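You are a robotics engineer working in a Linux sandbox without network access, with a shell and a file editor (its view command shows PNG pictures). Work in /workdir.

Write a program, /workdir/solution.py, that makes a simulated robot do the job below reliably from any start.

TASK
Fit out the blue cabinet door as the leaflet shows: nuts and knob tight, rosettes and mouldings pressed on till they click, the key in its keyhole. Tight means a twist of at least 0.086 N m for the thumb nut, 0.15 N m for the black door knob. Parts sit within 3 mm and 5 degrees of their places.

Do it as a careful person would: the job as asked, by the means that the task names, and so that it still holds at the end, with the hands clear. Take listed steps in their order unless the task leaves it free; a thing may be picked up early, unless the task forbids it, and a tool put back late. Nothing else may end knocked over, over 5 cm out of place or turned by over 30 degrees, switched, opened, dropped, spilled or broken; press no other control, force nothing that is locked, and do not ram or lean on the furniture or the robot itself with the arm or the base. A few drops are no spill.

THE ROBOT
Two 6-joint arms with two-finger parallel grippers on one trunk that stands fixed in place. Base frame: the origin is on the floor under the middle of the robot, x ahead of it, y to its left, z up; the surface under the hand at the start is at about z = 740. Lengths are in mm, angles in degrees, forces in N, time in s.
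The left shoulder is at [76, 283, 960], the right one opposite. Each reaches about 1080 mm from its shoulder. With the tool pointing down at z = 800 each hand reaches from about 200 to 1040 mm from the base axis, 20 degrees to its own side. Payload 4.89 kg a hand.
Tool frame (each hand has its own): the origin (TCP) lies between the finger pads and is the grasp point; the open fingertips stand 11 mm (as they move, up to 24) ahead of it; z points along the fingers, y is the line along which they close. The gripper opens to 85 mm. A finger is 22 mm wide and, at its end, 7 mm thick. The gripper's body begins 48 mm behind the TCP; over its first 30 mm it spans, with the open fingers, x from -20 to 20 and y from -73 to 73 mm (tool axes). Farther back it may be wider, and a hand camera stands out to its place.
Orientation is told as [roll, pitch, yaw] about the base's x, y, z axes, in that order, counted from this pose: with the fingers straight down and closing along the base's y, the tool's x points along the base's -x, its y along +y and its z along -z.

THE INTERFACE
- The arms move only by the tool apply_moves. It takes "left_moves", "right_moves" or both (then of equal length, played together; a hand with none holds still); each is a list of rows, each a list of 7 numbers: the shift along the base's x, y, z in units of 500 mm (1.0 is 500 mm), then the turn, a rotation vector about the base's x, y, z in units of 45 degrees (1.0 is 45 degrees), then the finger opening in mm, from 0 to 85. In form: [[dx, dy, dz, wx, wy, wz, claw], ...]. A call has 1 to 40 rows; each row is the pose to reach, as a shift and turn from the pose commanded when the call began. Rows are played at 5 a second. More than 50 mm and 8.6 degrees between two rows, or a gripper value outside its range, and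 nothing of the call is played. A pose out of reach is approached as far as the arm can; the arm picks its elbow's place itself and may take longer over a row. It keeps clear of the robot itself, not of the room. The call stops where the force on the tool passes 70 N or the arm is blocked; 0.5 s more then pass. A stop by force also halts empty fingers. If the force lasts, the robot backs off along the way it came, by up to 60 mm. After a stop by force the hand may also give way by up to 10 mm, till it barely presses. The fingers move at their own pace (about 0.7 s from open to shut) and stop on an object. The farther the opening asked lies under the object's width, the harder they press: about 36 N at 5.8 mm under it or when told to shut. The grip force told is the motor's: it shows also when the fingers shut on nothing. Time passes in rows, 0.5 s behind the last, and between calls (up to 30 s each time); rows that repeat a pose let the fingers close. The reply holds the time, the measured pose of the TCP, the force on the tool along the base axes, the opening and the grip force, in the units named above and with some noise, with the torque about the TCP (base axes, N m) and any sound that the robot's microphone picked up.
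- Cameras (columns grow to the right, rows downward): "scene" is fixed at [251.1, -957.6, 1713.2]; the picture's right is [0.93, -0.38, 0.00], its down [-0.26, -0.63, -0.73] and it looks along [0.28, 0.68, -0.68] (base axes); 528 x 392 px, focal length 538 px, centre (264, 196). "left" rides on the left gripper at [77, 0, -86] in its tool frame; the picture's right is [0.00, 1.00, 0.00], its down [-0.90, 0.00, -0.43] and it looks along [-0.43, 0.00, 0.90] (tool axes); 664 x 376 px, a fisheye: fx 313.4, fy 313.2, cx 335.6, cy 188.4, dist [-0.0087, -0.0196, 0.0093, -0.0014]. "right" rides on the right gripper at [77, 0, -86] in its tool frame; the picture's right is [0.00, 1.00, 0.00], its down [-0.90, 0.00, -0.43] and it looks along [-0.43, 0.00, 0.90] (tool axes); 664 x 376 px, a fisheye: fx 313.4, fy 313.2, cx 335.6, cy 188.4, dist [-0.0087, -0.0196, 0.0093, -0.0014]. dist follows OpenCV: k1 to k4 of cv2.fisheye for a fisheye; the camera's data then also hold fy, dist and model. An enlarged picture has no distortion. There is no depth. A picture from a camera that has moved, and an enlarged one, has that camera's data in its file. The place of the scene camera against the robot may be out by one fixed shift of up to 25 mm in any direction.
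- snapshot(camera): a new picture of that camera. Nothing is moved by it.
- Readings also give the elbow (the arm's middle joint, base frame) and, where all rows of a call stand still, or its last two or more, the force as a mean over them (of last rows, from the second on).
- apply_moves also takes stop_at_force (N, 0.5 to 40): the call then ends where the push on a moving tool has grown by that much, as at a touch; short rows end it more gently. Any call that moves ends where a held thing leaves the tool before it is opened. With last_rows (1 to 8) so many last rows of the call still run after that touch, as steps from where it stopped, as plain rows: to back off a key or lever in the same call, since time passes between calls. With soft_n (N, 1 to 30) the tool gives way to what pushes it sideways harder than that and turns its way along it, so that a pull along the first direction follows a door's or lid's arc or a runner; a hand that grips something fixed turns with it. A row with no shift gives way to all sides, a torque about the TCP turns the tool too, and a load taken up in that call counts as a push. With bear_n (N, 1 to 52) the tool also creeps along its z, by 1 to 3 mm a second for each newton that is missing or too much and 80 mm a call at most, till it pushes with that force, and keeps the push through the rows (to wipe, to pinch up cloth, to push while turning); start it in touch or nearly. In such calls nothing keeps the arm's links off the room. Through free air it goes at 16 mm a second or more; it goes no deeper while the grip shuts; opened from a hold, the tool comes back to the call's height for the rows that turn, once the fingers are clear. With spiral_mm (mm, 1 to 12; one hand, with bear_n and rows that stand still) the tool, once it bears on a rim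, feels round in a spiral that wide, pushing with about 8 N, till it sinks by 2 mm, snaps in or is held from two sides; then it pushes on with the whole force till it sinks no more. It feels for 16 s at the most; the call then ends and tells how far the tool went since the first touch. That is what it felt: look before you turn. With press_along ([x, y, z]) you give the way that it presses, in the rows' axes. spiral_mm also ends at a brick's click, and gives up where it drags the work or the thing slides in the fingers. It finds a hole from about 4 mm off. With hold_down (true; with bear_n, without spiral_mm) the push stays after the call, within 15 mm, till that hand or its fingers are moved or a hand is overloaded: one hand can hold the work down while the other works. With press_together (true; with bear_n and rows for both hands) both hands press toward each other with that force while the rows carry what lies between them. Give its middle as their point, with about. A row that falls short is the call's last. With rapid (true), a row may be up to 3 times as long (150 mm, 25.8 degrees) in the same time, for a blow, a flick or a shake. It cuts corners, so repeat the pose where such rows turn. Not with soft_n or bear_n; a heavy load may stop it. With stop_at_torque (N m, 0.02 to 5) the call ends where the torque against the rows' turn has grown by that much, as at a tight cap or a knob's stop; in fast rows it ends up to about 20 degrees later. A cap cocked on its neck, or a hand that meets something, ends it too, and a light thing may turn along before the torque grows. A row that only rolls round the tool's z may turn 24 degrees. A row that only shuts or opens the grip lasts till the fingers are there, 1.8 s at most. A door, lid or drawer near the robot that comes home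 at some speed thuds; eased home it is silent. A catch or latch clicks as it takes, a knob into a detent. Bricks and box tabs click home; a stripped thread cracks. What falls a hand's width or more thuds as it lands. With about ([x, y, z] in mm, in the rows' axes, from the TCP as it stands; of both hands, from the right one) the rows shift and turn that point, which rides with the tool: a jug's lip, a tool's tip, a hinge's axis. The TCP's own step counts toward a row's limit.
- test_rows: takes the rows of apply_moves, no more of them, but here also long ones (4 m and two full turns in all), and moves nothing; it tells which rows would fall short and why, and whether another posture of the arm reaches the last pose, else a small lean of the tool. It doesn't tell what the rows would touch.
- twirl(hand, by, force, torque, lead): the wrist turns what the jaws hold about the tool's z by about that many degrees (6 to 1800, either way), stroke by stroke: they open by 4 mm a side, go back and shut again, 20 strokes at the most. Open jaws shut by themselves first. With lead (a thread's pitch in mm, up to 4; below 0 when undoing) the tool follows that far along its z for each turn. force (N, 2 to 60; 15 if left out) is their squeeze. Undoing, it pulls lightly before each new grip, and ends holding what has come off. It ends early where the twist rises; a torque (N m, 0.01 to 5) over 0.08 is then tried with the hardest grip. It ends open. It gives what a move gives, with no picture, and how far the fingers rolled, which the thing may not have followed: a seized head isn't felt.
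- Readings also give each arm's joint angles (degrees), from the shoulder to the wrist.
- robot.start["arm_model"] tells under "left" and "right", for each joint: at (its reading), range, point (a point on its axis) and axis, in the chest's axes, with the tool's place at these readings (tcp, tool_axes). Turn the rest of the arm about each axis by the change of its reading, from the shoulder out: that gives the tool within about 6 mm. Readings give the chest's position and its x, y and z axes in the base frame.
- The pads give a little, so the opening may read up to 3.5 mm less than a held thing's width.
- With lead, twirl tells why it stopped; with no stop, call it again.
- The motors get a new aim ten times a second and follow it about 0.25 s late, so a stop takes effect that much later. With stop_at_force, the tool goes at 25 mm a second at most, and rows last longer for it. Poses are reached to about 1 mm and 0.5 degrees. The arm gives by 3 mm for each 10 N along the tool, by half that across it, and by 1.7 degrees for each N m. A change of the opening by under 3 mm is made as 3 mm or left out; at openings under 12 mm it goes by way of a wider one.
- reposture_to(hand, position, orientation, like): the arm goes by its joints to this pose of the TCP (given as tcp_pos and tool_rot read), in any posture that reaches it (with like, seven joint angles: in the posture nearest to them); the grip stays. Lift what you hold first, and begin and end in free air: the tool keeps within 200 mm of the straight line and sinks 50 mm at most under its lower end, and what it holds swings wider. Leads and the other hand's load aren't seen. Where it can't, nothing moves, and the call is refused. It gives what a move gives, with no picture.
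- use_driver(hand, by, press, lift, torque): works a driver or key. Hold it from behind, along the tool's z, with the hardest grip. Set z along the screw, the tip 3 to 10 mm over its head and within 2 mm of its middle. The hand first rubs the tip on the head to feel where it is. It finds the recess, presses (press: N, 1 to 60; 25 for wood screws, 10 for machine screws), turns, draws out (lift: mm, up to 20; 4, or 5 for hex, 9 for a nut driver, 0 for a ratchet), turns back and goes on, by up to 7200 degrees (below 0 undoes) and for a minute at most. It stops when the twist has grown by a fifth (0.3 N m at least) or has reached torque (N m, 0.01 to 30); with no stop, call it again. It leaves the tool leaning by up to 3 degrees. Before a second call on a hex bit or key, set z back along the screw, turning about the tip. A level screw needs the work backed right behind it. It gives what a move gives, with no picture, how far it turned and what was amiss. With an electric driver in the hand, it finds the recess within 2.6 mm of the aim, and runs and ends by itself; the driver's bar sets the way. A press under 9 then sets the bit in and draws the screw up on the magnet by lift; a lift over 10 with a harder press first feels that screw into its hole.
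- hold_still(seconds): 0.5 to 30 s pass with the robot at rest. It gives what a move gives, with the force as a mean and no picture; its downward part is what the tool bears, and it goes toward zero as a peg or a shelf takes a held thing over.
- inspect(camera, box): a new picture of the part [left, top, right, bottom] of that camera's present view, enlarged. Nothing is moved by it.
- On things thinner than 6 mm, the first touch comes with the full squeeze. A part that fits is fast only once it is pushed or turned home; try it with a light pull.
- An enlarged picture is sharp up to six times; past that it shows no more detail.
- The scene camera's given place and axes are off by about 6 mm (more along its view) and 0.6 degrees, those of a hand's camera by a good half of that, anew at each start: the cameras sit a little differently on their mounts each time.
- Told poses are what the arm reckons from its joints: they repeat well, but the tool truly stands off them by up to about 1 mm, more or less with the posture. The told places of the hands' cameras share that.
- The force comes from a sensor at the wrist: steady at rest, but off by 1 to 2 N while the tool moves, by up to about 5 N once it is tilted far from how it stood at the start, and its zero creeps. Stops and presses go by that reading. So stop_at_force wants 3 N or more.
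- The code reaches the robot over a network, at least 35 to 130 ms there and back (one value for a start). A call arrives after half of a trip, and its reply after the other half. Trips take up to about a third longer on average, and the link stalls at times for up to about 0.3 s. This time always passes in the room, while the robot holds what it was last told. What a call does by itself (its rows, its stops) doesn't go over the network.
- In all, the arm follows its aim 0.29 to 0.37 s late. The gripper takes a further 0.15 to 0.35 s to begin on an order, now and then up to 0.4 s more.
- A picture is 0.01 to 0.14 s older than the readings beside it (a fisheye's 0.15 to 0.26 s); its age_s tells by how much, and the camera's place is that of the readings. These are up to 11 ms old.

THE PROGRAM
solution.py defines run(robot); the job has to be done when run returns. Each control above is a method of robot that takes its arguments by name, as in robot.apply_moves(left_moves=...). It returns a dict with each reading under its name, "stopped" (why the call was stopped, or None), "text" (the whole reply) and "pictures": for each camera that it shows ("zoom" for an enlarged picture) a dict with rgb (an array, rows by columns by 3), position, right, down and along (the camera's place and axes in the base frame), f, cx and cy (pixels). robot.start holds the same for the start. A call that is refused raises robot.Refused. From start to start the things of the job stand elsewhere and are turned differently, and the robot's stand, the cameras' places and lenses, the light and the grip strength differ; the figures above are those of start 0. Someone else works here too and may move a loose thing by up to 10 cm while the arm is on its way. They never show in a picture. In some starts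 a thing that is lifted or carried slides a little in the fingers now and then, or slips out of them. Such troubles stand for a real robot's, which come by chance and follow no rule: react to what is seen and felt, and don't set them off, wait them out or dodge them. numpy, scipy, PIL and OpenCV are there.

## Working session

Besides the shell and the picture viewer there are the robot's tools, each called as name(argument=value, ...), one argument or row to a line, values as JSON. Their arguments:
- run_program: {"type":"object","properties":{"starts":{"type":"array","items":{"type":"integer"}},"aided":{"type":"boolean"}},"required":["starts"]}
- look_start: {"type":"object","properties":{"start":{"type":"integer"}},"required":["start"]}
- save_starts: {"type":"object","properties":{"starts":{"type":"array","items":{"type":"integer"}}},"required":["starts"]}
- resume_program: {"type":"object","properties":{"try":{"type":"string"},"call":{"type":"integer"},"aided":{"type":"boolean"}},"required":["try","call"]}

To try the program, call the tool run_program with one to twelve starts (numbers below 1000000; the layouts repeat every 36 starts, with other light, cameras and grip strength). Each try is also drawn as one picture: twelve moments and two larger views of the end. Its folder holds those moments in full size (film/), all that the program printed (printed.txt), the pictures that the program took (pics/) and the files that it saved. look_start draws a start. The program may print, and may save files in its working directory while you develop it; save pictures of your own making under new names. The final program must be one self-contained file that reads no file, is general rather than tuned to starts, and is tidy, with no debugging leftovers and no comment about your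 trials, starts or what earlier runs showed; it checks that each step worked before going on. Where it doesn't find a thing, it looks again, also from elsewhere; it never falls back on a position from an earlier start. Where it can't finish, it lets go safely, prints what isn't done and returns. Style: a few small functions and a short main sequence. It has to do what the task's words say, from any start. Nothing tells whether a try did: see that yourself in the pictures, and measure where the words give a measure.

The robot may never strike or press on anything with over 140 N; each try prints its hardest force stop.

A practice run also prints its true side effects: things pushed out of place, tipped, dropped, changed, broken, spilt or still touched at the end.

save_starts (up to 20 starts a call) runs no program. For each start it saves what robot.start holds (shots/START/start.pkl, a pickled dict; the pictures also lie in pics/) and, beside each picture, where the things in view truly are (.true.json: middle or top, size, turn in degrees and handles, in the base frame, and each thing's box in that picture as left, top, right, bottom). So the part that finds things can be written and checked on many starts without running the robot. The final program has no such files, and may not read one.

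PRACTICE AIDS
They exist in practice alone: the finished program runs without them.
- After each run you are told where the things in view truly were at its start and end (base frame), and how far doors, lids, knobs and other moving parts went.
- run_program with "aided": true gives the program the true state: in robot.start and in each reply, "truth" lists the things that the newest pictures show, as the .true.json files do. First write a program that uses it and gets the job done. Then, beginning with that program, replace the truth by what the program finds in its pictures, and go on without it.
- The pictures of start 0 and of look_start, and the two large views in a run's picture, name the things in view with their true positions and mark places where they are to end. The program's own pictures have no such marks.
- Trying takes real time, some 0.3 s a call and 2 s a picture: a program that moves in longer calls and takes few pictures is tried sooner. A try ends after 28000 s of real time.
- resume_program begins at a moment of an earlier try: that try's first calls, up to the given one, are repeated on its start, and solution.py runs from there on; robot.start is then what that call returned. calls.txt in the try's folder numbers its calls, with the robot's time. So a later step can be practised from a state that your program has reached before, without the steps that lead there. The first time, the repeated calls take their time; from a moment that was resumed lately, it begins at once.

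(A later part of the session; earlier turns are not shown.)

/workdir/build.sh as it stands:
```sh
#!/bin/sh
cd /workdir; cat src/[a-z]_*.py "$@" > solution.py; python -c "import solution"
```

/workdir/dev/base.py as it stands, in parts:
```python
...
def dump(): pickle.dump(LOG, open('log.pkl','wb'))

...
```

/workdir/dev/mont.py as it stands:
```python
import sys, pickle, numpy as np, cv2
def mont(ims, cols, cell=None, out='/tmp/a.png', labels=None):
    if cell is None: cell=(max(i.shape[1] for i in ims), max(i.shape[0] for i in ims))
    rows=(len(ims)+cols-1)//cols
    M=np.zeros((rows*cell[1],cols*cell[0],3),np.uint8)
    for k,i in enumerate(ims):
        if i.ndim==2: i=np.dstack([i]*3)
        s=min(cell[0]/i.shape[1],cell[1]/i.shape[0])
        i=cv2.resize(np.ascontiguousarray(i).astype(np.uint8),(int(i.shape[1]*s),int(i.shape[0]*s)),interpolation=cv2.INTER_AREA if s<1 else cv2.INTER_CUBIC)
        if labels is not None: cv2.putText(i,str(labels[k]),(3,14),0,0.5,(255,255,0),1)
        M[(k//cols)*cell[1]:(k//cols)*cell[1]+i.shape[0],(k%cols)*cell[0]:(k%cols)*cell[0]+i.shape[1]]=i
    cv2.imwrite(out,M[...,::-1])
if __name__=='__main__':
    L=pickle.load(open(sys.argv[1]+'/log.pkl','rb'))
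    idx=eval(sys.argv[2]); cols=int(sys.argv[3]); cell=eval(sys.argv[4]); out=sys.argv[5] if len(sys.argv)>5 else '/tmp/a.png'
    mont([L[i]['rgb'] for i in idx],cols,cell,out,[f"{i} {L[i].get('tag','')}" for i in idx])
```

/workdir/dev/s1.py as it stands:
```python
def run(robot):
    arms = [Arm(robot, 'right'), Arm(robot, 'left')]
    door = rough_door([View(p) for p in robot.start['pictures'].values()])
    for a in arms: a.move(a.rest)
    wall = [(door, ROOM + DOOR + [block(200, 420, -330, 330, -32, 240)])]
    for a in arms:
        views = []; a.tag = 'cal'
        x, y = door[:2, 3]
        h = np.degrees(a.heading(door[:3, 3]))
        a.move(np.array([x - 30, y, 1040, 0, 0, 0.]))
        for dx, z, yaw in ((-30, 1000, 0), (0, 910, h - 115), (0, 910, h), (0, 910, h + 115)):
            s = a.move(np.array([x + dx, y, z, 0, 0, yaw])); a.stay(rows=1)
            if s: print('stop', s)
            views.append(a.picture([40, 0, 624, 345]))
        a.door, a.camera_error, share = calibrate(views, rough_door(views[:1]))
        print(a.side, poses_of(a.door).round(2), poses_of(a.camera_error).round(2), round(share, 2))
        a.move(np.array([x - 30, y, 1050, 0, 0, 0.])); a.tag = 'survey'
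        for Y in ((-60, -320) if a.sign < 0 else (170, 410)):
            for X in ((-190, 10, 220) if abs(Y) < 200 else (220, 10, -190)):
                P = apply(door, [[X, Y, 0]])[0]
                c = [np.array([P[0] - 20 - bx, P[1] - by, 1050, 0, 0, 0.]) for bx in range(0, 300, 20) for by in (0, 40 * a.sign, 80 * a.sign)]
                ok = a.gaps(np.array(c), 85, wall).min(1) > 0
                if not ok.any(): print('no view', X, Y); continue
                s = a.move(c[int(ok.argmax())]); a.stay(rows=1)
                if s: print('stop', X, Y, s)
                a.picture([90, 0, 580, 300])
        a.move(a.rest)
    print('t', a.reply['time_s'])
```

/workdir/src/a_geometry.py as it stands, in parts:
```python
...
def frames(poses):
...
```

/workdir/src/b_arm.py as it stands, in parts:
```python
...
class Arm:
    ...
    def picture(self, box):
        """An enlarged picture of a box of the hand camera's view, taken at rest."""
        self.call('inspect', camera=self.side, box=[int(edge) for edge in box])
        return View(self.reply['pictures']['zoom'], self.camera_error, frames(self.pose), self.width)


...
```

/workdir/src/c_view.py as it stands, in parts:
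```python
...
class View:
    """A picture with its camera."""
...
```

run_program(
  starts=[0,1,2,3,4,5,6,7,8,9],
)

```text
start 0: the program crashed; ended at 10 s after 6 calls; force stops 0; side effects: none; picture: runs/009_start0/film.png
truly, at the start (base frame, mm): brass hinge middle [608.0, 315.0, 746.0], turned 56.0 degrees; brass hinge middle [446.0, 130.0, 746.0], turned -147.0 degrees; knob backplate middle [968.0, 230.0, 744.0], turned 52.0 degrees; stencilled panel middle [474.0, -287.0, 749.0], turned 170.0 degrees; cabinet key middle [701.0, 352.0, 777.0], turned -96.0 degrees; thumb nut middle [772.0, 191.0, 750.0], turned 151.0 degrees; thumb nut middle [756.0, 302.0, 750.0], turned -44.0 degrees; thumb nut middle [523.0, 284.0, 750.0], turned -169.0 degrees; thumb nut middle [364.0, 219.0, 750.0], turned -56.0 degrees; black door knob middle [763.0, 97.0, 756.0], turned 164.0 degrees; carved rosette middle [597.0, 5.0, 748.0], turned -68.0 degrees; carved rosette middle [651.0, 481.0, 748.0], turned -147.0 degrees; carved rosette middle [581.0, 167.0, 748.0], turned -111.0 degrees; carved rosette middle [830.0, 204.0, 748.0], turned 30.0 degrees; long moulding middle [780.0, -287.0, 746.0], turned -83.0 degrees; long moulding middle [772.0, -76.0, 746.0], turned -108.0 degrees
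truly, at the end (base frame, mm): brass hinge middle [608.0, 315.0, 746.0], turned 56.0 degrees; brass hinge middle [446.0, 130.0, 746.0], turned -147.0 degrees; knob backplate middle [968.0, 230.0, 744.0], turned 52.0 degrees; stencilled panel middle [474.0, -287.0, 749.0], turned 170.0 degrees; cabinet key middle [701.0, 352.0, 777.0], turned -96.0 degrees; thumb nut middle [772.0, 191.0, 750.0], turned 151.0 degrees; thumb nut middle [756.0, 302.0, 750.0], turned -44.0 degrees; thumb nut middle [523.0, 284.0, 750.0], turned -169.0 degrees; thumb nut middle [364.0, 219.0, 750.0], turned -56.0 degrees; black door knob middle [763.0, 97.0, 756.0], turned 164.0 degrees; carved rosette middle [597.0, 5.0, 748.0], turned -68.0 degrees; carved rosette middle [651.0, 481.0, 748.0], turned -147.0 degrees; carved rosette middle [581.0, 167.0, 748.0], turned -111.0 degrees; carved rosette middle [830.0, 204.0, 748.0], turned 30.0 degrees; long moulding middle [780.0, -287.0, 746.0], turned -83.0 degrees; long moulding middle [772.0, -76.0, 746.0], turned -108.0 degrees
Traceback (most recent call last):
  File "solution.py", line 426, in run
    _run(robot)
    ~~~~^^^^^^^
  File "solution.py", line 396, in run
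    views.append(a.picture([40, 0, 624, 345]))
                 ~~~~~~~~~^^^^^^^^^^^^^^^^^^^
  File "solution.py", line 418, in _logged
    v = _picture(self, box)
  File "solution.py", line 242, in picture
    return View(self.reply['pictures']['zoom'], self.camera_error, frames(self.pose), self.width)
                                                                          ^^^^^^^^^
  File "solution.py", line 167, in pose
    return self.unwound(np.r_[self.reading('tcp_pos'), self.reading('tool_rot')])
                              ~~~~~~~~~~~~^^^^^^^^^^^
  File "solution.py", line 163, in reading
    return np.array(self.reply[f'{self.side}_{name}'], float)
                    ~~~~~~~~~~^^^^^^^^^^^^^^^^^^^^^^^
KeyError: 'right_tcp_pos'

start 1: the program crashed; ended at 10 s after 6 calls; force stops 0; side effects: none; picture: runs/009_start1/film.png
truly, at the start (base frame, mm): brass hinge middle [951.0, 257.0, 746.0], turned 61.0 degrees; brass hinge middle [567.0, 311.0, 746.0], turned 21.0 degrees; knob backplate middle [875.0, 108.0, 744.0], turned 86.0 degrees; stencilled panel middle [587.0, -307.0, 749.0], turned -94.0 degrees; cabinet key middle [826.0, 308.0, 777.0], turned -64.0 degrees; thumb nut middle [689.0, 261.0, 750.0], turned -34.0 degrees; thumb nut middle [796.0, 219.0, 750.0], turned -23.0 degrees; thumb nut middle [736.0, 413.0, 750.0], turned 124.0 degrees; thumb nut middle [777.0, 119.0, 750.0], turned -3.0 degrees; black door knob middle [514.0, -10.0, 756.0], turned -81.0 degrees; carved rosette middle [658.0, 412.0, 748.0], turned -113.0 degrees; carved rosette middle [655.0, 180.0, 748.0], turned 22.0 degrees; carved rosette middle [923.0, 412.0, 748.0], turned -101.0 degrees; carved rosette middle [671.0, 332.0, 748.0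], turned 66.0 degrees; long moulding middle [736.0, -317.0, 746.0], turned -77.0 degrees; long moulding middle [819.0, -372.0, 746.0], turned -95.0 degrees
truly, at the end (base frame, mm): brass hinge middle [951.0, 257.0, 746.0], turned 61.0 degrees; brass hinge middle [567.0, 311.0, 746.0], turned 21.0 degrees; knob backplate middle [875.0, 108.0, 744.0], turned 86.0 degrees; stencilled panel middle [587.0, -307.0, 749.0], turned -94.0 degrees; cabinet key middle [826.0, 308.0, 777.0], turned -64.0 degrees; thumb nut middle [689.0, 261.0, 750.0], turned -34.0 degrees; thumb nut middle [796.0, 219.0, 750.0], turned -23.0 degrees; thumb nut middle [736.0, 413.0, 750.0], turned 124.0 degrees; thumb nut middle [777.0, 119.0, 750.0], turned -3.0 degrees; black door knob middle [514.0, -10.0, 756.0], turned -81.0 degrees; carved rosette middle [658.0, 412.0, 748.0], turned -113.0 degrees; carved rosette middle [655.0, 180.0, 748.0], turned 22.0 degrees; carved rosette middle [923.0, 412.0, 748.0], turned -101.0 degrees; carved rosette middle [671.0, 332.0, 748.0], turned 66.0 degrees; long moulding middle [736.0, -317.0, 746.0], turned -77.0 degrees; long moulding middle [819.0, -372.0, 746.0], turned -95.0 degrees
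Traceback (most recent call last):
  File "solution.py", line 426, in run
    _run(robot)
    ~~~~^^^^^^^
  File "solution.py", line 396, in run
    views.append(a.picture([40, 0, 624, 345]))
                 ~~~~~~~~~^^^^^^^^^^^^^^^^^^^
  File "solution.py", line 418, in _logged
    v = _picture(self, box)
  File "solution.py", line 242, in picture
    return View(self.reply['pictures']['zoom'], self.camera_error, frames(self.pose), self.width)
                                                                          ^^^^^^^^^
  File "solution.py", line 167, in pose
    return self.unwound(np.r_[self.reading('tcp_pos'), self.reading('tool_rot')])
                              ~~~~~~~~~~~~^^^^^^^^^^^
  File "solution.py", line 163, in reading
    return np.array(self.reply[f'{self.side}_{name}'], float)
                    ~~~~~~~~~~^^^^^^^^^^^^^^^^^^^^^^^
KeyError: 'right_tcp_pos'

start 2: the program crashed; ended at 9 s after 6 calls; force stops 0; side effects: none; picture: runs/009_start2/film.png
truly, at the start (base frame, mm): brass hinge middle [495.0, 49.0, 746.0], turned -28.0 degrees; brass hinge middle [658.0, 447.0, 746.0], turned -154.0 degrees; knob backplate middle [624.0, 227.0, 744.0], turned 178.0 degrees; stencilled panel middle [497.0, -241.0, 749.0], turned 107.0 degrees; cabinet key middle [817.0, 327.0, 777.0], turned -66.0 degrees; thumb nut middle [434.0, 305.0, 750.0], turned 83.0 degrees; thumb nut middle [479.0, 124.0, 750.0], turned 42.0 degrees; thumb nut middle [565.0, 217.0, 750.0], turned -74.0 degrees; thumb nut middle [793.0, 183.0, 750.0], turned -55.0 degrees; black door knob middle [512.0, 281.0, 756.0], turned -25.0 degrees; carved rosette middle [708.0, 185.0, 748.0], turned 115.0 degrees; carved rosette middle [660.0,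 362.0, 748.0], turned 19.0 degrees; carved rosette middle [800.0, 35.0, 748.0], turned -121.0 degrees; carved rosette middle [747.0, 334.0, 748.0], turned 139.0 degrees; long moulding middle [713.0, -395.0, 746.0], turned -92.0 degrees; long moulding middle [761.0, -339.0, 746.0], turned -98.0 degrees
truly, at the end (base frame, mm): brass hinge middle [495.0, 49.0, 746.0], turned -28.0 degrees; brass hinge middle [658.0, 447.0, 746.0], turned -154.0 degrees; knob backplate middle [624.0, 227.0, 744.0], turned 178.0 degrees; stencilled panel middle [497.0, -241.0, 749.0], turned 107.0 degrees; cabinet key middle [817.0, 327.0, 777.0], turned -66.0 degrees; thumb nut middle [434.0, 305.0, 750.0], turned 83.0 degrees; thumb nut middle [479.0, 124.0, 750.0], turned 42.0 degrees; thumb nut middle [565.0, 217.0, 750.0], turned -74.0 degrees; thumb nut middle [793.0, 183.0, 750.0], turned -55.0 degrees; black door knob middle [512.0, 281.0, 756.0], turned -25.0 degrees; carved rosette middle [708.0, 185.0, 748.0], turned 115.0 degrees; carved rosette middle [660.0, 362.0, 748.0], turned 19.0 degrees; carved rosette middle [800.0, 35.0, 748.0], turned -121.0 degrees; carved rosette middle [747.0, 334.0, 748.0], turned 139.0 degrees; long moulding middle [713.0, -395.0, 746.0], turned -92.0 degrees; long moulding middle [761.0, -339.0, 746.0], turned -98.0 degrees
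Traceback (most recent call last):
  File "solution.py", line 426, in run
    _run(robot)
    ~~~~^^^^^^^
  File "solution.py", line 396, in run
    views.append(a.picture([40, 0, 624, 345]))
                 ~~~~~~~~~^^^^^^^^^^^^^^^^^^^
  File "solution.py", line 418, in _logged
    v = _picture(self, box)
  File "solution.py", line 242, in picture
    return View(self.reply['pictures']['zoom'], self.camera_error, frames(self.pose), self.width)
                                                                          ^^^^^^^^^
  File "solution.py", line 167, in pose
    return self.unwound(np.r_[self.reading('tcp_pos'), self.reading('tool_rot')])
                              ~~~~~~~~~~~~^^^^^^^^^^^
  File "solution.py", line 163, in reading
    return np.array(self.reply[f'{self.side}_{name}'], float)
                    ~~~~~~~~~~^^^^^^^^^^^^^^^^^^^^^^^
KeyError: 'right_tcp_pos'

start 3: the program crashed; ended at 11 s after 6 calls; force stops 0; side effects: none; picture: runs/009_start3/film.png
truly, at the start (base frame, mm): brass hinge middle [686.0, 268.0, 746.0], turned 163.0 degrees; brass hinge middle [503.0, 337.0, 746.0], turned 141.0 degrees; knob backplate middle [948.0, 319.0, 744.0], turned -111.0 degrees; stencilled panel middle [562.0, -307.0, 749.0], turned 74.0 degrees; cabinet key middle [876.0, 323.0, 777.0], turned -106.0 degrees; thumb nut middle [783.0, 171.0, 750.0], turned 169.0 degrees; thumb nut middle [910.0, 2.0, 750.0], turned 77.0 degrees; thumb nut middle [627.0, 424.0, 750.0], turned 81.0 degrees; thumb nut middle [757.0, 276.0, 750.0], turned -168.0 degrees; black door knob middle [880.0, 207.0, 756.0], turned 135.0 degrees; carved rosette middle [757.0, 13.0, 748.0], turned 111.0 degrees; carved rosette middle [778.0,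 -51.0, 748.0], turned -136.0 degrees; carved rosette middle [801.0, 368.0, 748.0], turned 175.0 degrees; carved rosette middle [843.0, 467.0, 748.0], turned -15.0 degrees; long moulding middle [797.0, -334.0, 746.0], turned -103.0 degrees; long moulding middle [918.0, -443.0, 746.0], turned 98.0 degrees
truly, at the end (base frame, mm): brass hinge middle [686.0, 268.0, 746.0], turned 163.0 degrees; brass hinge middle [503.0, 337.0, 746.0], turned 141.0 degrees; knob backplate middle [948.0, 319.0, 744.0], turned -111.0 degrees; stencilled panel middle [562.0, -307.0, 749.0], turned 74.0 degrees; cabinet key middle [876.0, 323.0, 777.0], turned -106.0 degrees; thumb nut middle [783.0, 171.0, 750.0], turned 169.0 degrees; thumb nut middle [910.0, 2.0, 750.0], turned 77.0 degrees; thumb nut middle [627.0, 424.0, 750.0], turned 81.0 degrees; thumb nut middle [757.0, 276.0, 750.0], turned -168.0 degrees; black door knob middle [880.0, 207.0, 756.0], turned 135.0 degrees; carved rosette middle [757.0, 13.0, 748.0], turned 111.0 degrees; carved rosette middle [778.0, -51.0, 748.0], turned -136.0 degrees; carved rosette middle [801.0, 368.0, 748.0], turned 175.0 degrees; carved rosette middle [843.0, 467.0, 748.0], turned -15.0 degrees; long moulding middle [797.0, -334.0, 746.0], turned -103.0 degrees; long moulding middle [918.0, -443.0, 746.0], turned 98.0 degrees
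Traceback (most recent call last):
  File "solution.py", line 426, in run
    _run(robot)
    ~~~~^^^^^^^
  File "solution.py", line 396, in run
    views.append(a.picture([40, 0, 624, 345]))
                 ~~~~~~~~~^^^^^^^^^^^^^^^^^^^
  File "solution.py", line 418, in _logged
    v = _picture(self, box)
  File "solution.py", line 242, in picture
    return View(self.reply['pictures']['zoom'], self.camera_error, frames(self.pose), self.width)
                                                                          ^^^^^^^^^
  File "solution.py", line 167, in pose
    return self.unwound(np.r_[self.reading('tcp_pos'), self.reading('tool_rot')])
                              ~~~~~~~~~~~~^^^^^^^^^^^
  File "solution.py", line 163, in reading
    return np.array(self.reply[f'{self.side}_{name}'], float)
                    ~~~~~~~~~~^^^^^^^^^^^^^^^^^^^^^^^
KeyError: 'right_tcp_pos'

start 4: the program crashed; ended at 11 s after 6 calls; force stops 0; side effects: none; picture: runs/009_start4/film.png
truly, at the start (base frame, mm): brass hinge middle [634.0, 299.0, 746.0], turned -17.0 degrees; brass hinge middle [730.0, 474.0, 746.0], turned 0.0 degrees; knob backplate middle [771.0, 155.0, 744.0], turned -6.0 degrees; stencilled panel middle [479.0, -316.0, 749.0], turned 99.0 degrees; cabinet key middle [804.0, 353.0, 777.0], turned -95.0 degrees; thumb nut middle [654.0, -51.0, 750.0], turned -155.0 degrees; thumb nut middle [633.0, 484.0, 750.0], turned 137.0 degrees; thumb nut middle [622.0, 141.0, 750.0], turned -38.0 degrees; thumb nut middle [750.0, 379.0, 750.0], turned 4.0 degrees; black door knob middle [1023.0, 304.0, 756.0], turned -34.0 degrees; carved rosette middle [506.0, 118.0, 748.0], turned 33.0 degrees; carved rosette middle [605.0, 201.0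, 748.0], turned 22.0 degrees; carved rosette middle [1008.0, 216.0, 748.0], turned 82.0 degrees; carved rosette middle [836.0, 150.0, 748.0], turned -68.0 degrees; long moulding middle [639.0, -388.0, 746.0], turned -100.0 degrees; long moulding middle [719.0, -382.0, 746.0], turned -89.0 degrees
truly, at the end (base frame, mm): brass hinge middle [634.0, 299.0, 746.0], turned -17.0 degrees; brass hinge middle [730.0, 474.0, 746.0], turned 0.0 degrees; knob backplate middle [771.0, 155.0, 744.0], turned -6.0 degrees; stencilled panel middle [479.0, -316.0, 749.0], turned 99.0 degrees; cabinet key middle [804.0, 353.0, 777.0], turned -95.0 degrees; thumb nut middle [654.0, -51.0, 750.0], turned -155.0 degrees; thumb nut middle [633.0, 484.0, 750.0], turned 137.0 degrees; thumb nut middle [622.0, 141.0, 750.0], turned -38.0 degrees; thumb nut middle [750.0, 379.0, 750.0], turned 4.0 degrees; black door knob middle [1023.0, 304.0, 756.0], turned -34.0 degrees; carved rosette middle [506.0, 118.0, 748.0], turned 33.0 degrees; carved rosette middle [605.0, 201.0, 748.0], turned 22.0 degrees; carved rosette middle [1008.0, 216.0, 748.0], turned 82.0 degrees; carved rosette middle [836.0, 150.0, 748.0], turned -68.0 degrees; long moulding middle [639.0, -388.0, 746.0], turned -100.0 degrees; long moulding middle [719.0, -382.0, 746.0], turned -89.0 degrees
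Traceback (most recent call last):
  File "solution.py", line 426, in run
    _run(robot)
    ~~~~^^^^^^^
  File "solution.py", line 396, in run
    views.append(a.picture([40, 0, 624, 345]))
                 ~~~~~~~~~^^^^^^^^^^^^^^^^^^^
  File "solution.py", line 418, in _logged
    v = _picture(self, box)
  File "solution.py", line 242, in picture
    return View(self.reply['pictures']['zoom'], self.camera_error, frames(self.pose), self.width)
                                                                          ^^^^^^^^^
  File "solution.py", line 167, in pose
    return self.unwound(np.r_[self.reading('tcp_pos'), self.reading('tool_rot')])
                              ~~~~~~~~~~~~^^^^^^^^^^^
  File "solution.py", line 163, in reading
    return np.array(self.reply[f'{self.side}_{name}'], float)
                    ~~~~~~~~~~^^^^^^^^^^^^^^^^^^^^^^^
KeyError: 'right_tcp_pos'

start 5: the program crashed; ended at 10 s after 6 calls; force stops 0; side effects: none; picture: runs/009_start5/film.png
truly, at the start (base frame, mm): brass hinge middle [557.0, 9.0, 746.0], turned -172.0 degrees; brass hinge middle [764.0, 464.0, 746.0], turned -106.0 degrees; knob backplate middle [577.0, 116.0, 744.0], turned 151.0 degrees; stencilled panel middle [466.0, -220.0, 749.0], turned -153.0 degrees; cabinet key middle [844.0, 280.0, 777.0], turned -65.0 degrees; thumb nut middle [454.0, 335.0, 750.0], turned -162.0 degrees; thumb nut middle [685.0, 212.0, 750.0], turned -53.0 degrees; thumb nut middle [717.0, 34.0, 750.0], turned 28.0 degrees; thumb nut middle [493.0, 178.0, 750.0], turned -113.0 degrees; black door knob middle [717.0, -77.0, 756.0], turned -168.0 degrees; carved rosette middle [979.0, 356.0, 748.0], turned 63.0 degrees; carved rosette middle [803.0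, 134.0, 748.0], turned -95.0 degrees; carved rosette middle [895.0, 383.0, 748.0], turned 99.0 degrees; carved rosette middle [740.0, 346.0, 748.0], turned -59.0 degrees; long moulding middle [700.0, -351.0, 746.0], turned -80.0 degrees; long moulding middle [1033.0, -366.0, 746.0], turned -110.0 degrees
truly, at the end (base frame, mm): brass hinge middle [557.0, 9.0, 746.0], turned -172.0 degrees; brass hinge middle [764.0, 464.0, 746.0], turned -106.0 degrees; knob backplate middle [577.0, 116.0, 744.0], turned 151.0 degrees; stencilled panel middle [466.0, -220.0, 749.0], turned -153.0 degrees; cabinet key middle [844.0, 280.0, 777.0], turned -65.0 degrees; thumb nut middle [454.0, 335.0, 750.0], turned -162.0 degrees; thumb nut middle [685.0, 212.0, 750.0], turned -53.0 degrees; thumb nut middle [717.0, 34.0, 750.0], turned 28.0 degrees; thumb nut middle [493.0, 178.0, 750.0], turned -113.0 degrees; black door knob middle [717.0, -77.0, 756.0], turned -168.0 degrees; carved rosette middle [979.0, 356.0, 748.0], turned 63.0 degrees; carved rosette middle [803.0, 134.0, 748.0], turned -95.0 degrees; carved rosette middle [895.0, 383.0, 748.0], turned 99.0 degrees; carved rosette middle [740.0, 346.0, 748.0], turned -59.0 degrees; long moulding middle [700.0, -351.0, 746.0], turned -80.0 degrees; long moulding middle [1033.0, -366.0, 746.0], turned -110.0 degrees
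Traceback (most recent call last):
  File "solution.py", line 426, in run
    _run(robot)
    ~~~~^^^^^^^
  File "solution.py", line 396, in run
    views.append(a.picture([40, 0, 624, 345]))
                 ~~~~~~~~~^^^^^^^^^^^^^^^^^^^
  File "solution.py", line 418, in _logged
    v = _picture(self, box)
  File "solution.py", line 242, in picture
    return View(self.reply['pictures']['zoom'], self.camera_error, frames(self.pose), self.width)
                                                                          ^^^^^^^^^
  File "solution.py", line 167, in pose
    return self.unwound(np.r_[self.reading('tcp_pos'), self.reading('tool_rot')])
                              ~~~~~~~~~~~~^^^^^^^^^^^
  File "solution.py", line 163, in reading
    return np.array(self.reply[f'{self.side}_{name}'], float)
                    ~~~~~~~~~~^^^^^^^^^^^^^^^^^^^^^^^
KeyError: 'right_tcp_pos'

start 6: the program crashed; ended at 12 s after 6 calls; force stops 0; side effects: none; picture: runs/009_start6/film.png
truly, at the start (base frame, mm): brass hinge middle [467.0, 374.0, 746.0], turned -167.0 degrees; brass hinge middle [835.0, 456.0, 746.0], turned -52.0 degrees; knob backplate middle [570.0, 291.0, 744.0], turned -105.0 degrees; stencilled panel middle [380.0, -119.0, 749.0], turned 51.0 degrees; cabinet key middle [650.0, 430.0, 777.0], turned -109.0 degrees; thumb nut middle [411.0, 97.0, 750.0], turned 128.0 degrees; thumb nut middle [594.0, 533.0, 750.0], turned -54.0 degrees; thumb nut middle [378.0, 225.0, 750.0], turned -171.0 degrees; thumb nut middle [370.0, 139.0, 750.0], turned -18.0 degrees; black door knob middle [743.0, 333.0, 756.0], turned 165.0 degrees; carved rosette middle [755.0, -29.0, 748.0], turned 116.0 degrees; carved rosette middle [398.0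, 489.0, 748.0], turned -170.0 degrees; carved rosette middle [760.0, 399.0, 748.0], turned 19.0 degrees; carved rosette middle [669.0, 280.0, 748.0], turned -36.0 degrees; long moulding middle [625.0, -211.0, 746.0], turned -65.0 degrees; long moulding middle [887.0, -308.0, 746.0], turned 64.0 degrees
truly, at the end (base frame, mm): brass hinge middle [467.0, 374.0, 746.0], turned -167.0 degrees; brass hinge middle [835.0, 456.0, 746.0], turned -52.0 degrees; knob backplate middle [570.0, 291.0, 744.0], turned -105.0 degrees; stencilled panel middle [380.0, -119.0, 749.0], turned 51.0 degrees; cabinet key middle [650.0, 430.0, 777.0], turned -109.0 degrees; thumb nut middle [411.0, 97.0, 750.0], turned 128.0 degrees; thumb nut middle [594.0, 533.0, 750.0], turned -54.0 degrees; thumb nut middle [378.0, 225.0, 750.0], turned -171.0 degrees; thumb nut middle [370.0, 139.0, 750.0], turned -18.0 degrees; black door knob middle [743.0, 333.0, 756.0], turned 165.0 degrees; carved rosette middle [755.0, -29.0, 748.0], turned 116.0 degrees; carved rosette middle [398.0, 489.0, 748.0], turned -170.0 degrees; carved rosette middle [760.0, 399.0, 748.0], turned 19.0 degrees; carved rosette middle [669.0, 280.0, 748.0], turned -36.0 degrees; long moulding middle [625.0, -211.0, 746.0], turned -65.0 degrees; long moulding middle [887.0, -308.0, 746.0], turned 64.0 degrees
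Traceback (most recent call last):
  File "solution.py", line 426, in run
    _run(robot)
    ~~~~^^^^^^^
  File "solution.py", line 396, in run
    views.append(a.picture([40, 0, 624, 345]))
                 ~~~~~~~~~^^^^^^^^^^^^^^^^^^^
  File "solution.py", line 418, in _logged
    v = _picture(self, box)
  File "solution.py", line 242, in picture
    return View(self.reply['pictures']['zoom'], self.camera_error, frames(self.pose), self.width)
                                                                          ^^^^^^^^^
  File "solution.py", line 167, in pose
    return self.unwound(np.r_[self.reading('tcp_pos'), self.reading('tool_rot')])
                              ~~~~~~~~~~~~^^^^^^^^^^^
  File "solution.py", line 163, in reading
    return np.array(self.reply[f'{self.side}_{name}'], float)
                    ~~~~~~~~~~^^^^^^^^^^^^^^^^^^^^^^^
KeyError: 'right_tcp_pos'

start 7: the program crashed; ended at 9 s after 6 calls; force stops 0; side effects: none; picture: runs/009_start7/film.png
truly, at the start (base frame, mm): brass hinge middle [645.0, 207.0, 746.0], turned -85.0 degrees; brass hinge middle [641.0, 502.0, 746.0], turned 33.0 degrees; knob backplate middle [433.0, 55.0, 744.0], turned 49.0 degrees; stencilled panel middle [619.0, -351.0, 749.0], turned -91.0 degrees; cabinet key middle [717.0, 290.0, 777.0], turned -80.0 degrees; thumb nut middle [449.0, 382.0, 750.0], turned -61.0 degrees; thumb nut middle [437.0, -111.0, 750.0], turned -171.0 degrees; thumb nut middle [589.0, 187.0, 750.0], turned -48.0 degrees; thumb nut middle [727.0, 198.0, 750.0], turned 36.0 degrees; black door knob middle [465.0, 264.0, 756.0], turned 146.0 degrees; carved rosette middle [781.0, 168.0, 748.0], turned -82.0 degrees; carved rosette middle [508.0,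 139.0, 748.0], turned 79.0 degrees; carved rosette middle [683.0, 393.0, 748.0], turned 29.0 degrees; carved rosette middle [586.0, 396.0, 748.0], turned -178.0 degrees; long moulding middle [397.0, -263.0, 746.0], turned 69.0 degrees; long moulding middle [783.0, -393.0, 746.0], turned 180.0 degrees
truly, at the end (base frame, mm): brass hinge middle [645.0, 207.0, 746.0], turned -85.0 degrees; brass hinge middle [641.0, 502.0, 746.0], turned 33.0 degrees; knob backplate middle [433.0, 55.0, 744.0], turned 49.0 degrees; stencilled panel middle [619.0, -351.0, 749.0], turned -91.0 degrees; cabinet key middle [717.0, 290.0, 777.0], turned -80.0 degrees; thumb nut middle [449.0, 382.0, 750.0], turned -61.0 degrees; thumb nut middle [437.0, -111.0, 750.0], turned -171.0 degrees; thumb nut middle [589.0, 187.0, 750.0], turned -48.0 degrees; thumb nut middle [727.0, 198.0, 750.0], turned 36.0 degrees; black door knob middle [465.0, 264.0, 756.0], turned 146.0 degrees; carved rosette middle [781.0, 168.0, 748.0], turned -82.0 degrees; carved rosette middle [508.0, 139.0, 748.0], turned 79.0 degrees; carved rosette middle [683.0, 393.0, 748.0], turned 29.0 degrees; carved rosette middle [586.0, 396.0, 748.0], turned -178.0 degrees; long moulding middle [397.0, -263.0, 746.0], turned 69.0 degrees; long moulding middle [783.0, -393.0, 746.0], turned 180.0 degrees
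Traceback (most recent call last):
  File "solution.py", line 426, in run
    _run(robot)
    ~~~~^^^^^^^
  File "solution.py", line 396, in run
    views.append(a.picture([40, 0, 624, 345]))
                 ~~~~~~~~~^^^^^^^^^^^^^^^^^^^
  File "solution.py", line 418, in _logged
    v = _picture(self, box)
  File "solution.py", line 242, in picture
    return View(self.reply['pictures']['zoom'], self.camera_error, frames(self.pose), self.width)
                                                                          ^^^^^^^^^
  File "solution.py", line 167, in pose
    return self.unwound(np.r_[self.reading('tcp_pos'), self.reading('tool_rot')])
                              ~~~~~~~~~~~~^^^^^^^^^^^
  File "solution.py", line 163, in reading
    return np.array(self.reply[f'{self.side}_{name}'], float)
                    ~~~~~~~~~~^^^^^^^^^^^^^^^^^^^^^^^
KeyError: 'right_tcp_pos'

start 8: the program crashed; ended at 10 s after 6 calls; force stops 0; side effects: none; picture: runs/009_start8/film.png
truly, at the start (base frame, mm): brass hinge middle [958.0, 337.0, 746.0], turned 23.0 degrees; brass hinge middle [683.0, 186.0, 746.0], turned 156.0 degrees; knob backplate middle [789.0, 205.0, 744.0], turned 83.0 degrees; stencilled panel middle [592.0, -228.0, 749.0], turned 122.0 degrees; cabinet key middle [735.0, 289.0, 777.0], turned -119.0 degrees; thumb nut middle [618.0, 81.0, 750.0], turned -110.0 degrees; thumb nut middle [539.0, 74.0, 750.0], turned 131.0 degrees; thumb nut middle [1056.0, 310.0, 750.0], turned 94.0 degrees; thumb nut middle [580.0, 287.0, 750.0], turned 6.0 degrees; black door knob middle [513.0, 290.0, 756.0], turned 90.0 degrees; carved rosette middle [935.0, 185.0, 748.0], turned -130.0 degrees; carved rosette middle [687.0, 366.0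, 748.0], turned 177.0 degrees; carved rosette middle [713.0, 414.0, 748.0], turned 67.0 degrees; carved rosette middle [859.0, 284.0, 748.0], turned 166.0 degrees; long moulding middle [914.0, 44.0, 746.0], turned 77.0 degrees; long moulding middle [810.0, -323.0, 746.0], turned 104.0 degrees
truly, at the end (base frame, mm): brass hinge middle [958.0, 337.0, 746.0], turned 23.0 degrees; brass hinge middle [683.0, 186.0, 746.0], turned 156.0 degrees; knob backplate middle [789.0, 205.0, 744.0], turned 83.0 degrees; stencilled panel middle [592.0, -228.0, 749.0], turned 122.0 degrees; cabinet key middle [735.0, 289.0, 777.0], turned -119.0 degrees; thumb nut middle [618.0, 81.0, 750.0], turned -110.0 degrees; thumb nut middle [539.0, 74.0, 750.0], turned 131.0 degrees; thumb nut middle [1056.0, 310.0, 750.0], turned 94.0 degrees; thumb nut middle [580.0, 287.0, 750.0], turned 6.0 degrees; black door knob middle [513.0, 290.0, 756.0], turned 90.0 degrees; carved rosette middle [935.0, 185.0, 748.0], turned -130.0 degrees; carved rosette middle [687.0, 366.0, 748.0], turned 177.0 degrees; carved rosette middle [713.0, 414.0, 748.0], turned 67.0 degrees; carved rosette middle [859.0, 284.0, 748.0], turned 166.0 degrees; long moulding middle [914.0, 44.0, 746.0], turned 77.0 degrees; long moulding middle [810.0, -323.0, 746.0], turned 104.0 degrees
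Traceback (most recent call last):
  File "solution.py", line 426, in run
    _run(robot)
    ~~~~^^^^^^^
  File "solution.py", line 396, in run
    views.append(a.picture([40, 0, 624, 345]))
                 ~~~~~~~~~^^^^^^^^^^^^^^^^^^^
  File "solution.py", line 418, in _logged
    v = _picture(self, box)
  File "solution.py", line 242, in picture
    return View(self.reply['pictures']['zoom'], self.camera_error, frames(self.pose), self.width)
                                                                          ^^^^^^^^^
  File "solution.py", line 167, in pose
    return self.unwound(np.r_[self.reading('tcp_pos'), self.reading('tool_rot')])
                              ~~~~~~~~~~~~^^^^^^^^^^^
  File "solution.py", line 163, in reading
    return np.array(self.reply[f'{self.side}_{name}'], float)
                    ~~~~~~~~~~^^^^^^^^^^^^^^^^^^^^^^^
KeyError: 'right_tcp_pos'

start 9: the program crashed; ended at 9 s after 6 calls; force stops 0; side effects: none; picture: runs/009_start9/film.png
truly, at the start (base frame, mm): brass hinge middle [704.0, 245.0, 746.0], turned 2.0 degrees; brass hinge middle [785.0, 173.0, 746.0], turned -12.0 degrees; knob backplate middle [408.0, 289.0, 744.0], turned -28.0 degrees; stencilled panel middle [648.0, -335.0, 749.0], turned -97.0 degrees; cabinet key middle [831.0, 286.0, 777.0], turned -79.0 degrees; thumb nut middle [906.0, 347.0, 750.0], turned 5.0 degrees; thumb nut middle [394.0, 102.0, 750.0], turned -43.0 degrees; thumb nut middle [616.0, 220.0, 750.0], turned -169.0 degrees; thumb nut middle [678.0, 435.0, 750.0], turned 83.0 degrees; black door knob middle [857.0, 456.0, 756.0], turned 125.0 degrees; carved rosette middle [505.0, 65.0, 748.0], turned -61.0 degrees; carved rosette middle [814.0, 34.0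, 748.0], turned 83.0 degrees; carved rosette middle [524.0, 300.0, 748.0], turned -101.0 degrees; carved rosette middle [649.0, 175.0, 748.0], turned -165.0 degrees; long moulding middle [835.0, -317.0, 746.0], turned 178.0 degrees; long moulding middle [454.0, -351.0, 746.0], turned 111.0 degrees
truly, at the end (base frame, mm): brass hinge middle [704.0, 245.0, 746.0], turned 2.0 degrees; brass hinge middle [785.0, 173.0, 746.0], turned -12.0 degrees; knob backplate middle [408.0, 289.0, 744.0], turned -28.0 degrees; stencilled panel middle [648.0, -335.0, 749.0], turned -97.0 degrees; cabinet key middle [831.0, 286.0, 777.0], turned -79.0 degrees; thumb nut middle [906.0, 347.0, 750.0], turned 5.0 degrees; thumb nut middle [394.0, 102.0, 750.0], turned -43.0 degrees; thumb nut middle [616.0, 220.0, 750.0], turned -169.0 degrees; thumb nut middle [678.0, 435.0, 750.0], turned 83.0 degrees; black door knob middle [857.0, 456.0, 756.0], turned 125.0 degrees; carved rosette middle [505.0, 65.0, 748.0], turned -61.0 degrees; carved rosette middle [814.0, 34.0, 748.0], turned 83.0 degrees; carved rosette middle [524.0, 300.0, 748.0], turned -101.0 degrees; carved rosette middle [649.0, 175.0, 748.0], turned -165.0 degrees; long moulding middle [835.0, -317.0, 746.0], turned 178.0 degrees; long moulding middle [454.0, -351.0, 746.0], turned 111.0 degrees
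Traceback (most recent call last):
  File "solution.py", line 426, in run
    _run(robot)
    ~~~~^^^^^^^
  File "solution.py", line 396, in run
    views.append(a.picture([40, 0, 624, 345]))
                 ~~~~~~~~~^^^^^^^^^^^^^^^^^^^
  File "solution.py", line 418, in _logged
    v = _picture(self, box)
  File "solution.py", line 242, in picture
    return View(self.reply['pictures']['zoom'], self.camera_error, frames(self.pose), self.width)
                                                                          ^^^^^^^^^
  File "solution.py", line 167, in pose
    return self.unwound(np.r_[self.reading('tcp_pos'), self.reading('tool_rot')])
                              ~~~~~~~~~~~~^^^^^^^^^^^
  File "solution.py", line 163, in reading
    return np.array(self.reply[f'{self.side}_{name}'], float)
                    ~~~~~~~~~~^^^^^^^^^^^^^^^^^^^^^^^
KeyError: 'right_tcp_pos'
```

```bash
cd /workdir; python - <<'E'
import re
s=open('src/b_arm.py').read()
s=s.replace("""        self.call('inspect', camera=self.side, box=[int(edge) for edge in box])
        return View(self.reply['pictures']['zoom'], self.camera_error, frames(self.pose), self.width)""","""        reply = self.robot.inspect(camera=self.side, box=[int(edge) for edge in box])
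        return View(reply['pictures']['zoom'], self.camera_error, frames(self.pose), self.width)""")
open('src/b_arm.py','w').write(s)
E
cat > dev/log.py <<'E'


# ---- dev only
import pickle as _pk, traceback as _tb
_LOG, _LAST = [], {}
class _Spy:
    def __init__(s, robot): s._r = robot; s.start = robot.start; s.Refused = robot.Refused; s.n = 0
    def __getattr__(s, name):
        def call(**k):
            r = getattr(s._r, name)(**k); s.n += 1; _LAST['reply'] = r; _LAST['n'] = s.n
            if 'time_s' in r: _LAST['t'] = r['time_s']
            return r
        return call
_picture = Arm.picture
def _logged(self, *a, **k):
    v = _picture(self, *a, **k); r = _LAST['reply']
    p = dict(r['pictures']['zoom']); p['rgb'] = cv2.imencode('.png', v.rgb)[1]
    _LOG.append(dict(pic=p, error=self.camera_error, pose=self.pose, width=self.width, side=self.side, door=self.door, truth=r.get('truth'), t=_LAST.get('t'), n=_LAST['n'], tag=getattr(self, 'tag', '')))
    return v
Arm.picture = _logged
_run = run
def run(robot):
    try:
        _run(_Spy(robot))
    except Exception:
        print('CRASH', _tb.format_exc()[-500:])
    finally:
        _pk.dump(_LOG, open('log.pkl', 'wb'))
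E
./build.sh dev/s1.py dev/log.py
```

```text
(no output)
```

run_program(
  starts=[3],
)

```text
start 3: the program ran to its end; ended at 93 s after 68 calls; force stops 0; side effects: none; picture: runs/010_start3/film.png
truly, at the start (base frame, mm): brass hinge middle [686.0, 268.0, 746.0], turned 163.0 degrees; brass hinge middle [503.0, 337.0, 746.0], turned 141.0 degrees; knob backplate middle [948.0, 319.0, 744.0], turned -111.0 degrees; stencilled panel middle [562.0, -307.0, 749.0], turned 74.0 degrees; cabinet key middle [876.0, 323.0, 777.0], turned -106.0 degrees; thumb nut middle [783.0, 171.0, 750.0], turned 169.0 degrees; thumb nut middle [910.0, 2.0, 750.0], turned 77.0 degrees; thumb nut middle [627.0, 424.0, 750.0], turned 81.0 degrees; thumb nut middle [757.0, 276.0, 750.0], turned -168.0 degrees; black door knob middle [880.0, 207.0, 756.0], turned 135.0 degrees; carved rosette middle [757.0, 13.0, 748.0], turned 111.0 degrees; carved rosette middle [778.0, -51.0, 748.0], turned -136.0 degrees; carved rosette middle [801.0, 368.0, 748.0], turned 175.0 degrees; carved rosette middle [843.0, 467.0, 748.0], turned -15.0 degrees; long moulding middle [797.0, -334.0, 746.0], turned -103.0 degrees; long moulding middle [918.0, -443.0, 746.0], turned 98.0 degrees
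truly, at the end (base frame, mm): brass hinge middle [686.0, 268.0, 746.0], turned 163.0 degrees; brass hinge middle [503.0, 337.0, 746.0], turned 141.0 degrees; knob backplate middle [948.0, 319.0, 744.0], turned -111.0 degrees; stencilled panel middle [562.0, -307.0, 749.0], turned 74.0 degrees; cabinet key middle [876.0, 323.0, 777.0], turned -106.0 degrees; thumb nut middle [783.0, 171.0, 750.0], turned 169.0 degrees; thumb nut middle [910.0, 2.0, 750.0], turned 77.0 degrees; thumb nut middle [627.0, 424.0, 750.0], turned 81.0 degrees; thumb nut middle [757.0, 276.0, 750.0], turned -168.0 degrees; black door knob middle [880.0, 207.0, 756.0], turned 135.0 degrees; carved rosette middle [757.0, 13.0, 748.0], turned 111.0 degrees; carved rosette middle [778.0, -51.0, 748.0], turned -136.0 degrees; carved rosette middle [801.0, 368.0, 748.0], turned 175.0 degrees; carved rosette middle [843.0, 467.0, 748.0], turned -15.0 degrees; long moulding middle [797.0, -334.0, 746.0], turned -103.0 degrees; long moulding middle [918.0, -443.0, 746.0], turned 98.0 degrees
right [ 7.7026e+02 -4.0540e+01  7.7200e+02  0.0000e+00  0.0000e+00  1.0000e-02] [-3.47  1.71 -4.23 -0.01  0.23 -0.11] 0.45
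left [ 7.6968e+02 -4.0350e+01  7.7200e+02  0.0000e+00  0.0000e+00 -5.0000e-02] [ 3.89  0.04  0.67 -0.18  0.06 -0.22] 0.42
t 93.0
```

```bash
cd /workdir; cat > dev/t.py <<'E'
import sys, pickle, glob, time
sys.path.insert(0,'/workdir'); sys.path.insert(0,'/workdir/dev')
import numpy as np, cv2
np.set_printoptions(suppress=True, precision=2, linewidth=170)
exec(''.join(open(f).read() for f in sorted(glob.glob('/workdir/src/[a-z]_*.py'))))
from mont import mont
def load(run):
    L=pickle.load(open(f'/workdir/runs/{run}/log.pkl','rb'))
    for l in L: l['pic']['rgb']=cv2.imdecode(l['pic']['rgb'],1)
    return L
def vw(l, error=None): return View(l['pic'], l['error'] if error is None else error, frames(l['pose']), l['width'])
def dots(im, px, c=(255,0,255)):
    for u,v in px:
        if 0<=u<im.shape[1]-1 and 0<=v<im.shape[0]-1: im[int(round(v)),int(round(u))]=c
E
python - <<'E'
import sys; sys.path.insert(0,'dev')
from t import *
L=load('010_start3'); ims=[]
for l in L:
    v=vw(l); im=v.rgb.copy(); im[v.free==0]//=2; im[v.free==0,1]+=60; ims.append(im)
mont([ims[i] for i in (0,1,2,3,4,5,6,7,8,14,15,16,17,18,19)],3,(520,310),labels=[0,1,2,3,4,5,6,7,8,14,15,16,17,18,19]); print(ims[0].shape, ims[5].shape, L[0]['pic']['f'], L[5]['pic']['f'])
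E
```

```text
(664, 664, 3) (664, 664, 3) 154.8 264.7
```

View /tmp/a.png

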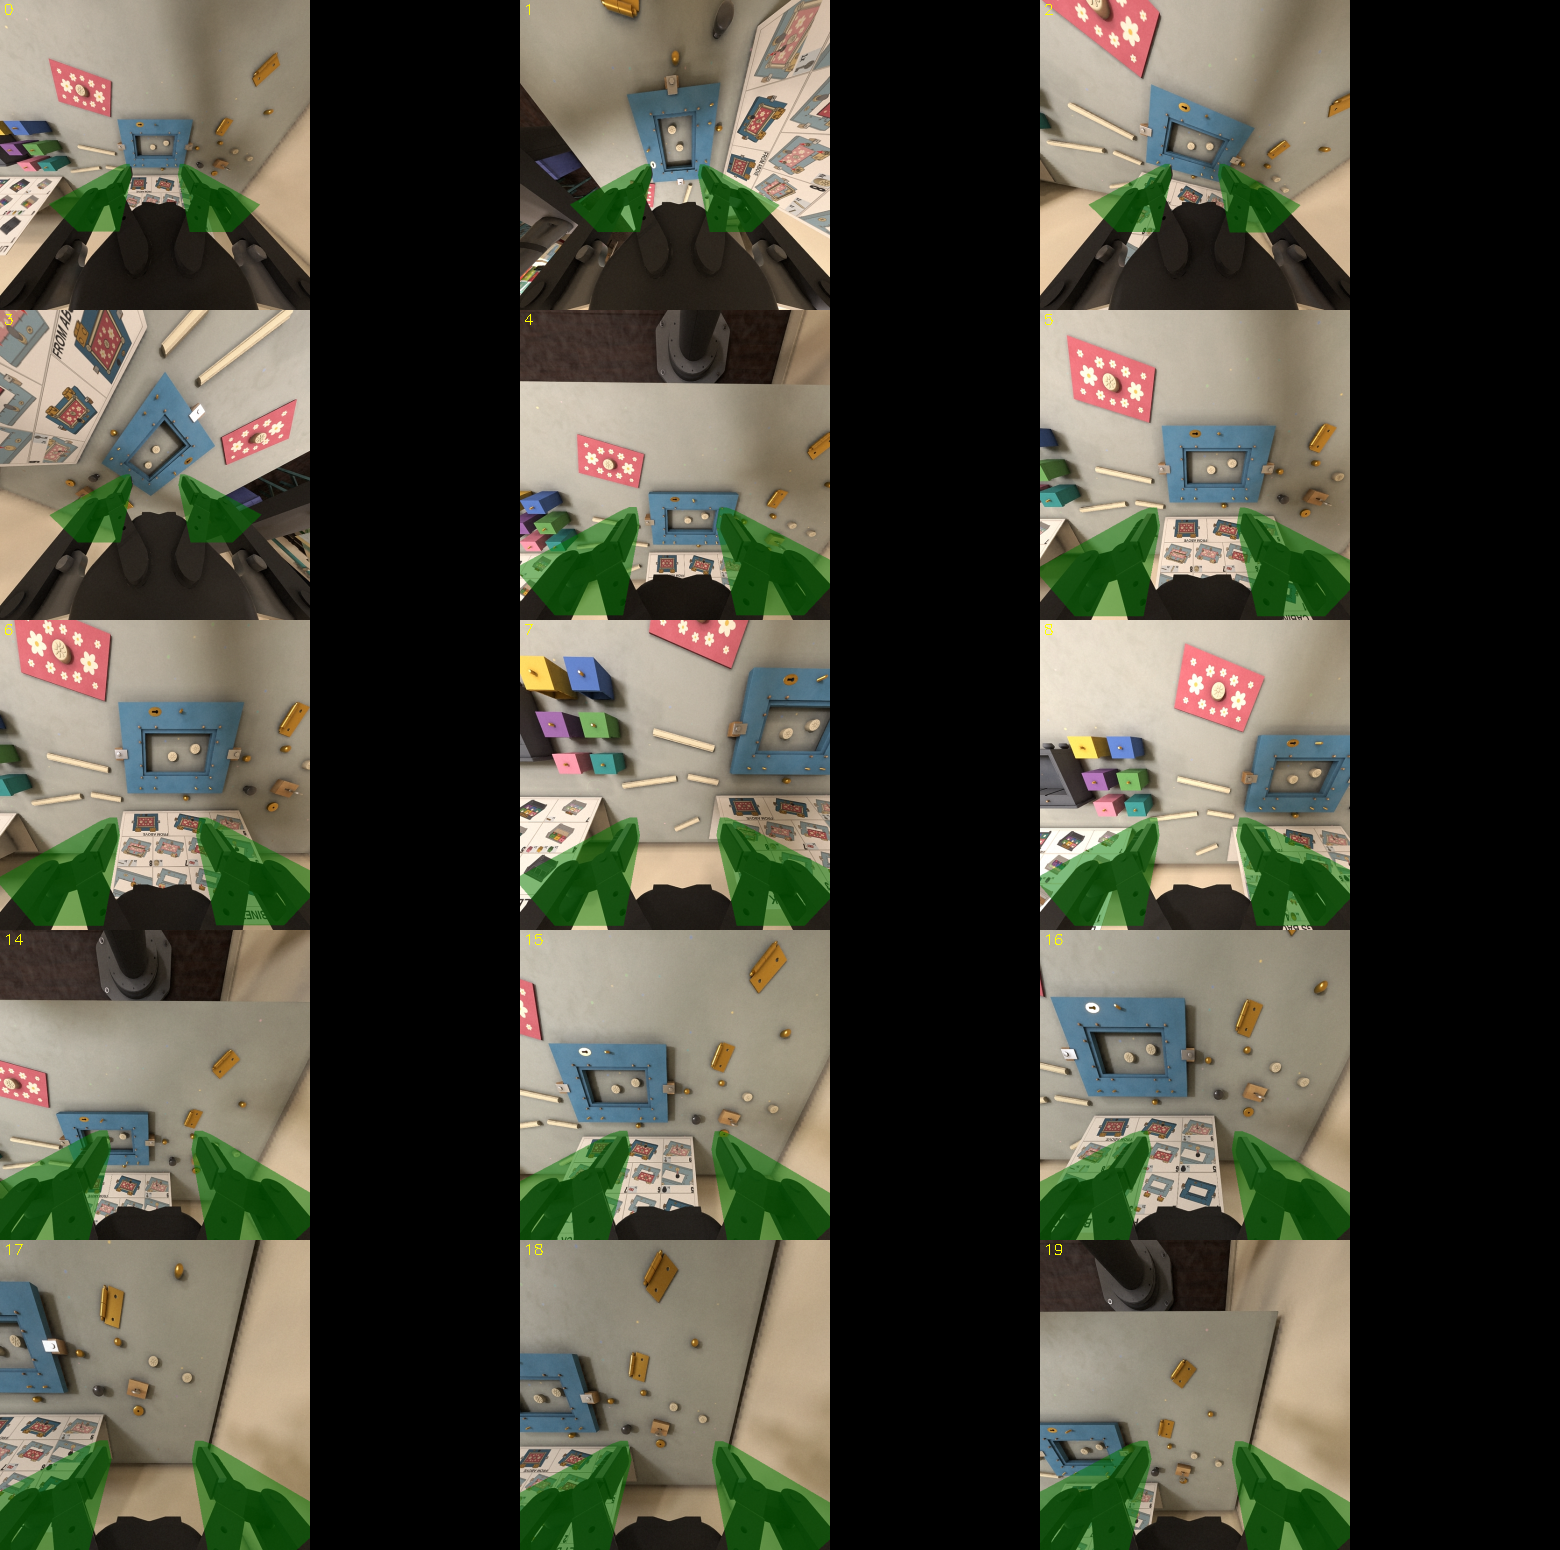

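```bash
cd /workdir; sed -i 's/a.picture(\[40, 0, 624, 345\])/a.picture([148, 0, 524, 376])/; s/a.picture(\[90, 0, 580, 300\])/a.picture([148, 0, 524, 376])/; s/(0, 910, /(0, 930, /g; s/print(a.side, poses_of(a.door).round(2), poses_of(a.camera_error).round(2), round(share, 2))/print(poses_of(a.door)[[0,1,5]].round(1).tolist(), round(share, 2))/' dev/s1.py; ./build.sh dev/s1.py dev/log.py
```

```text
(no output)
```

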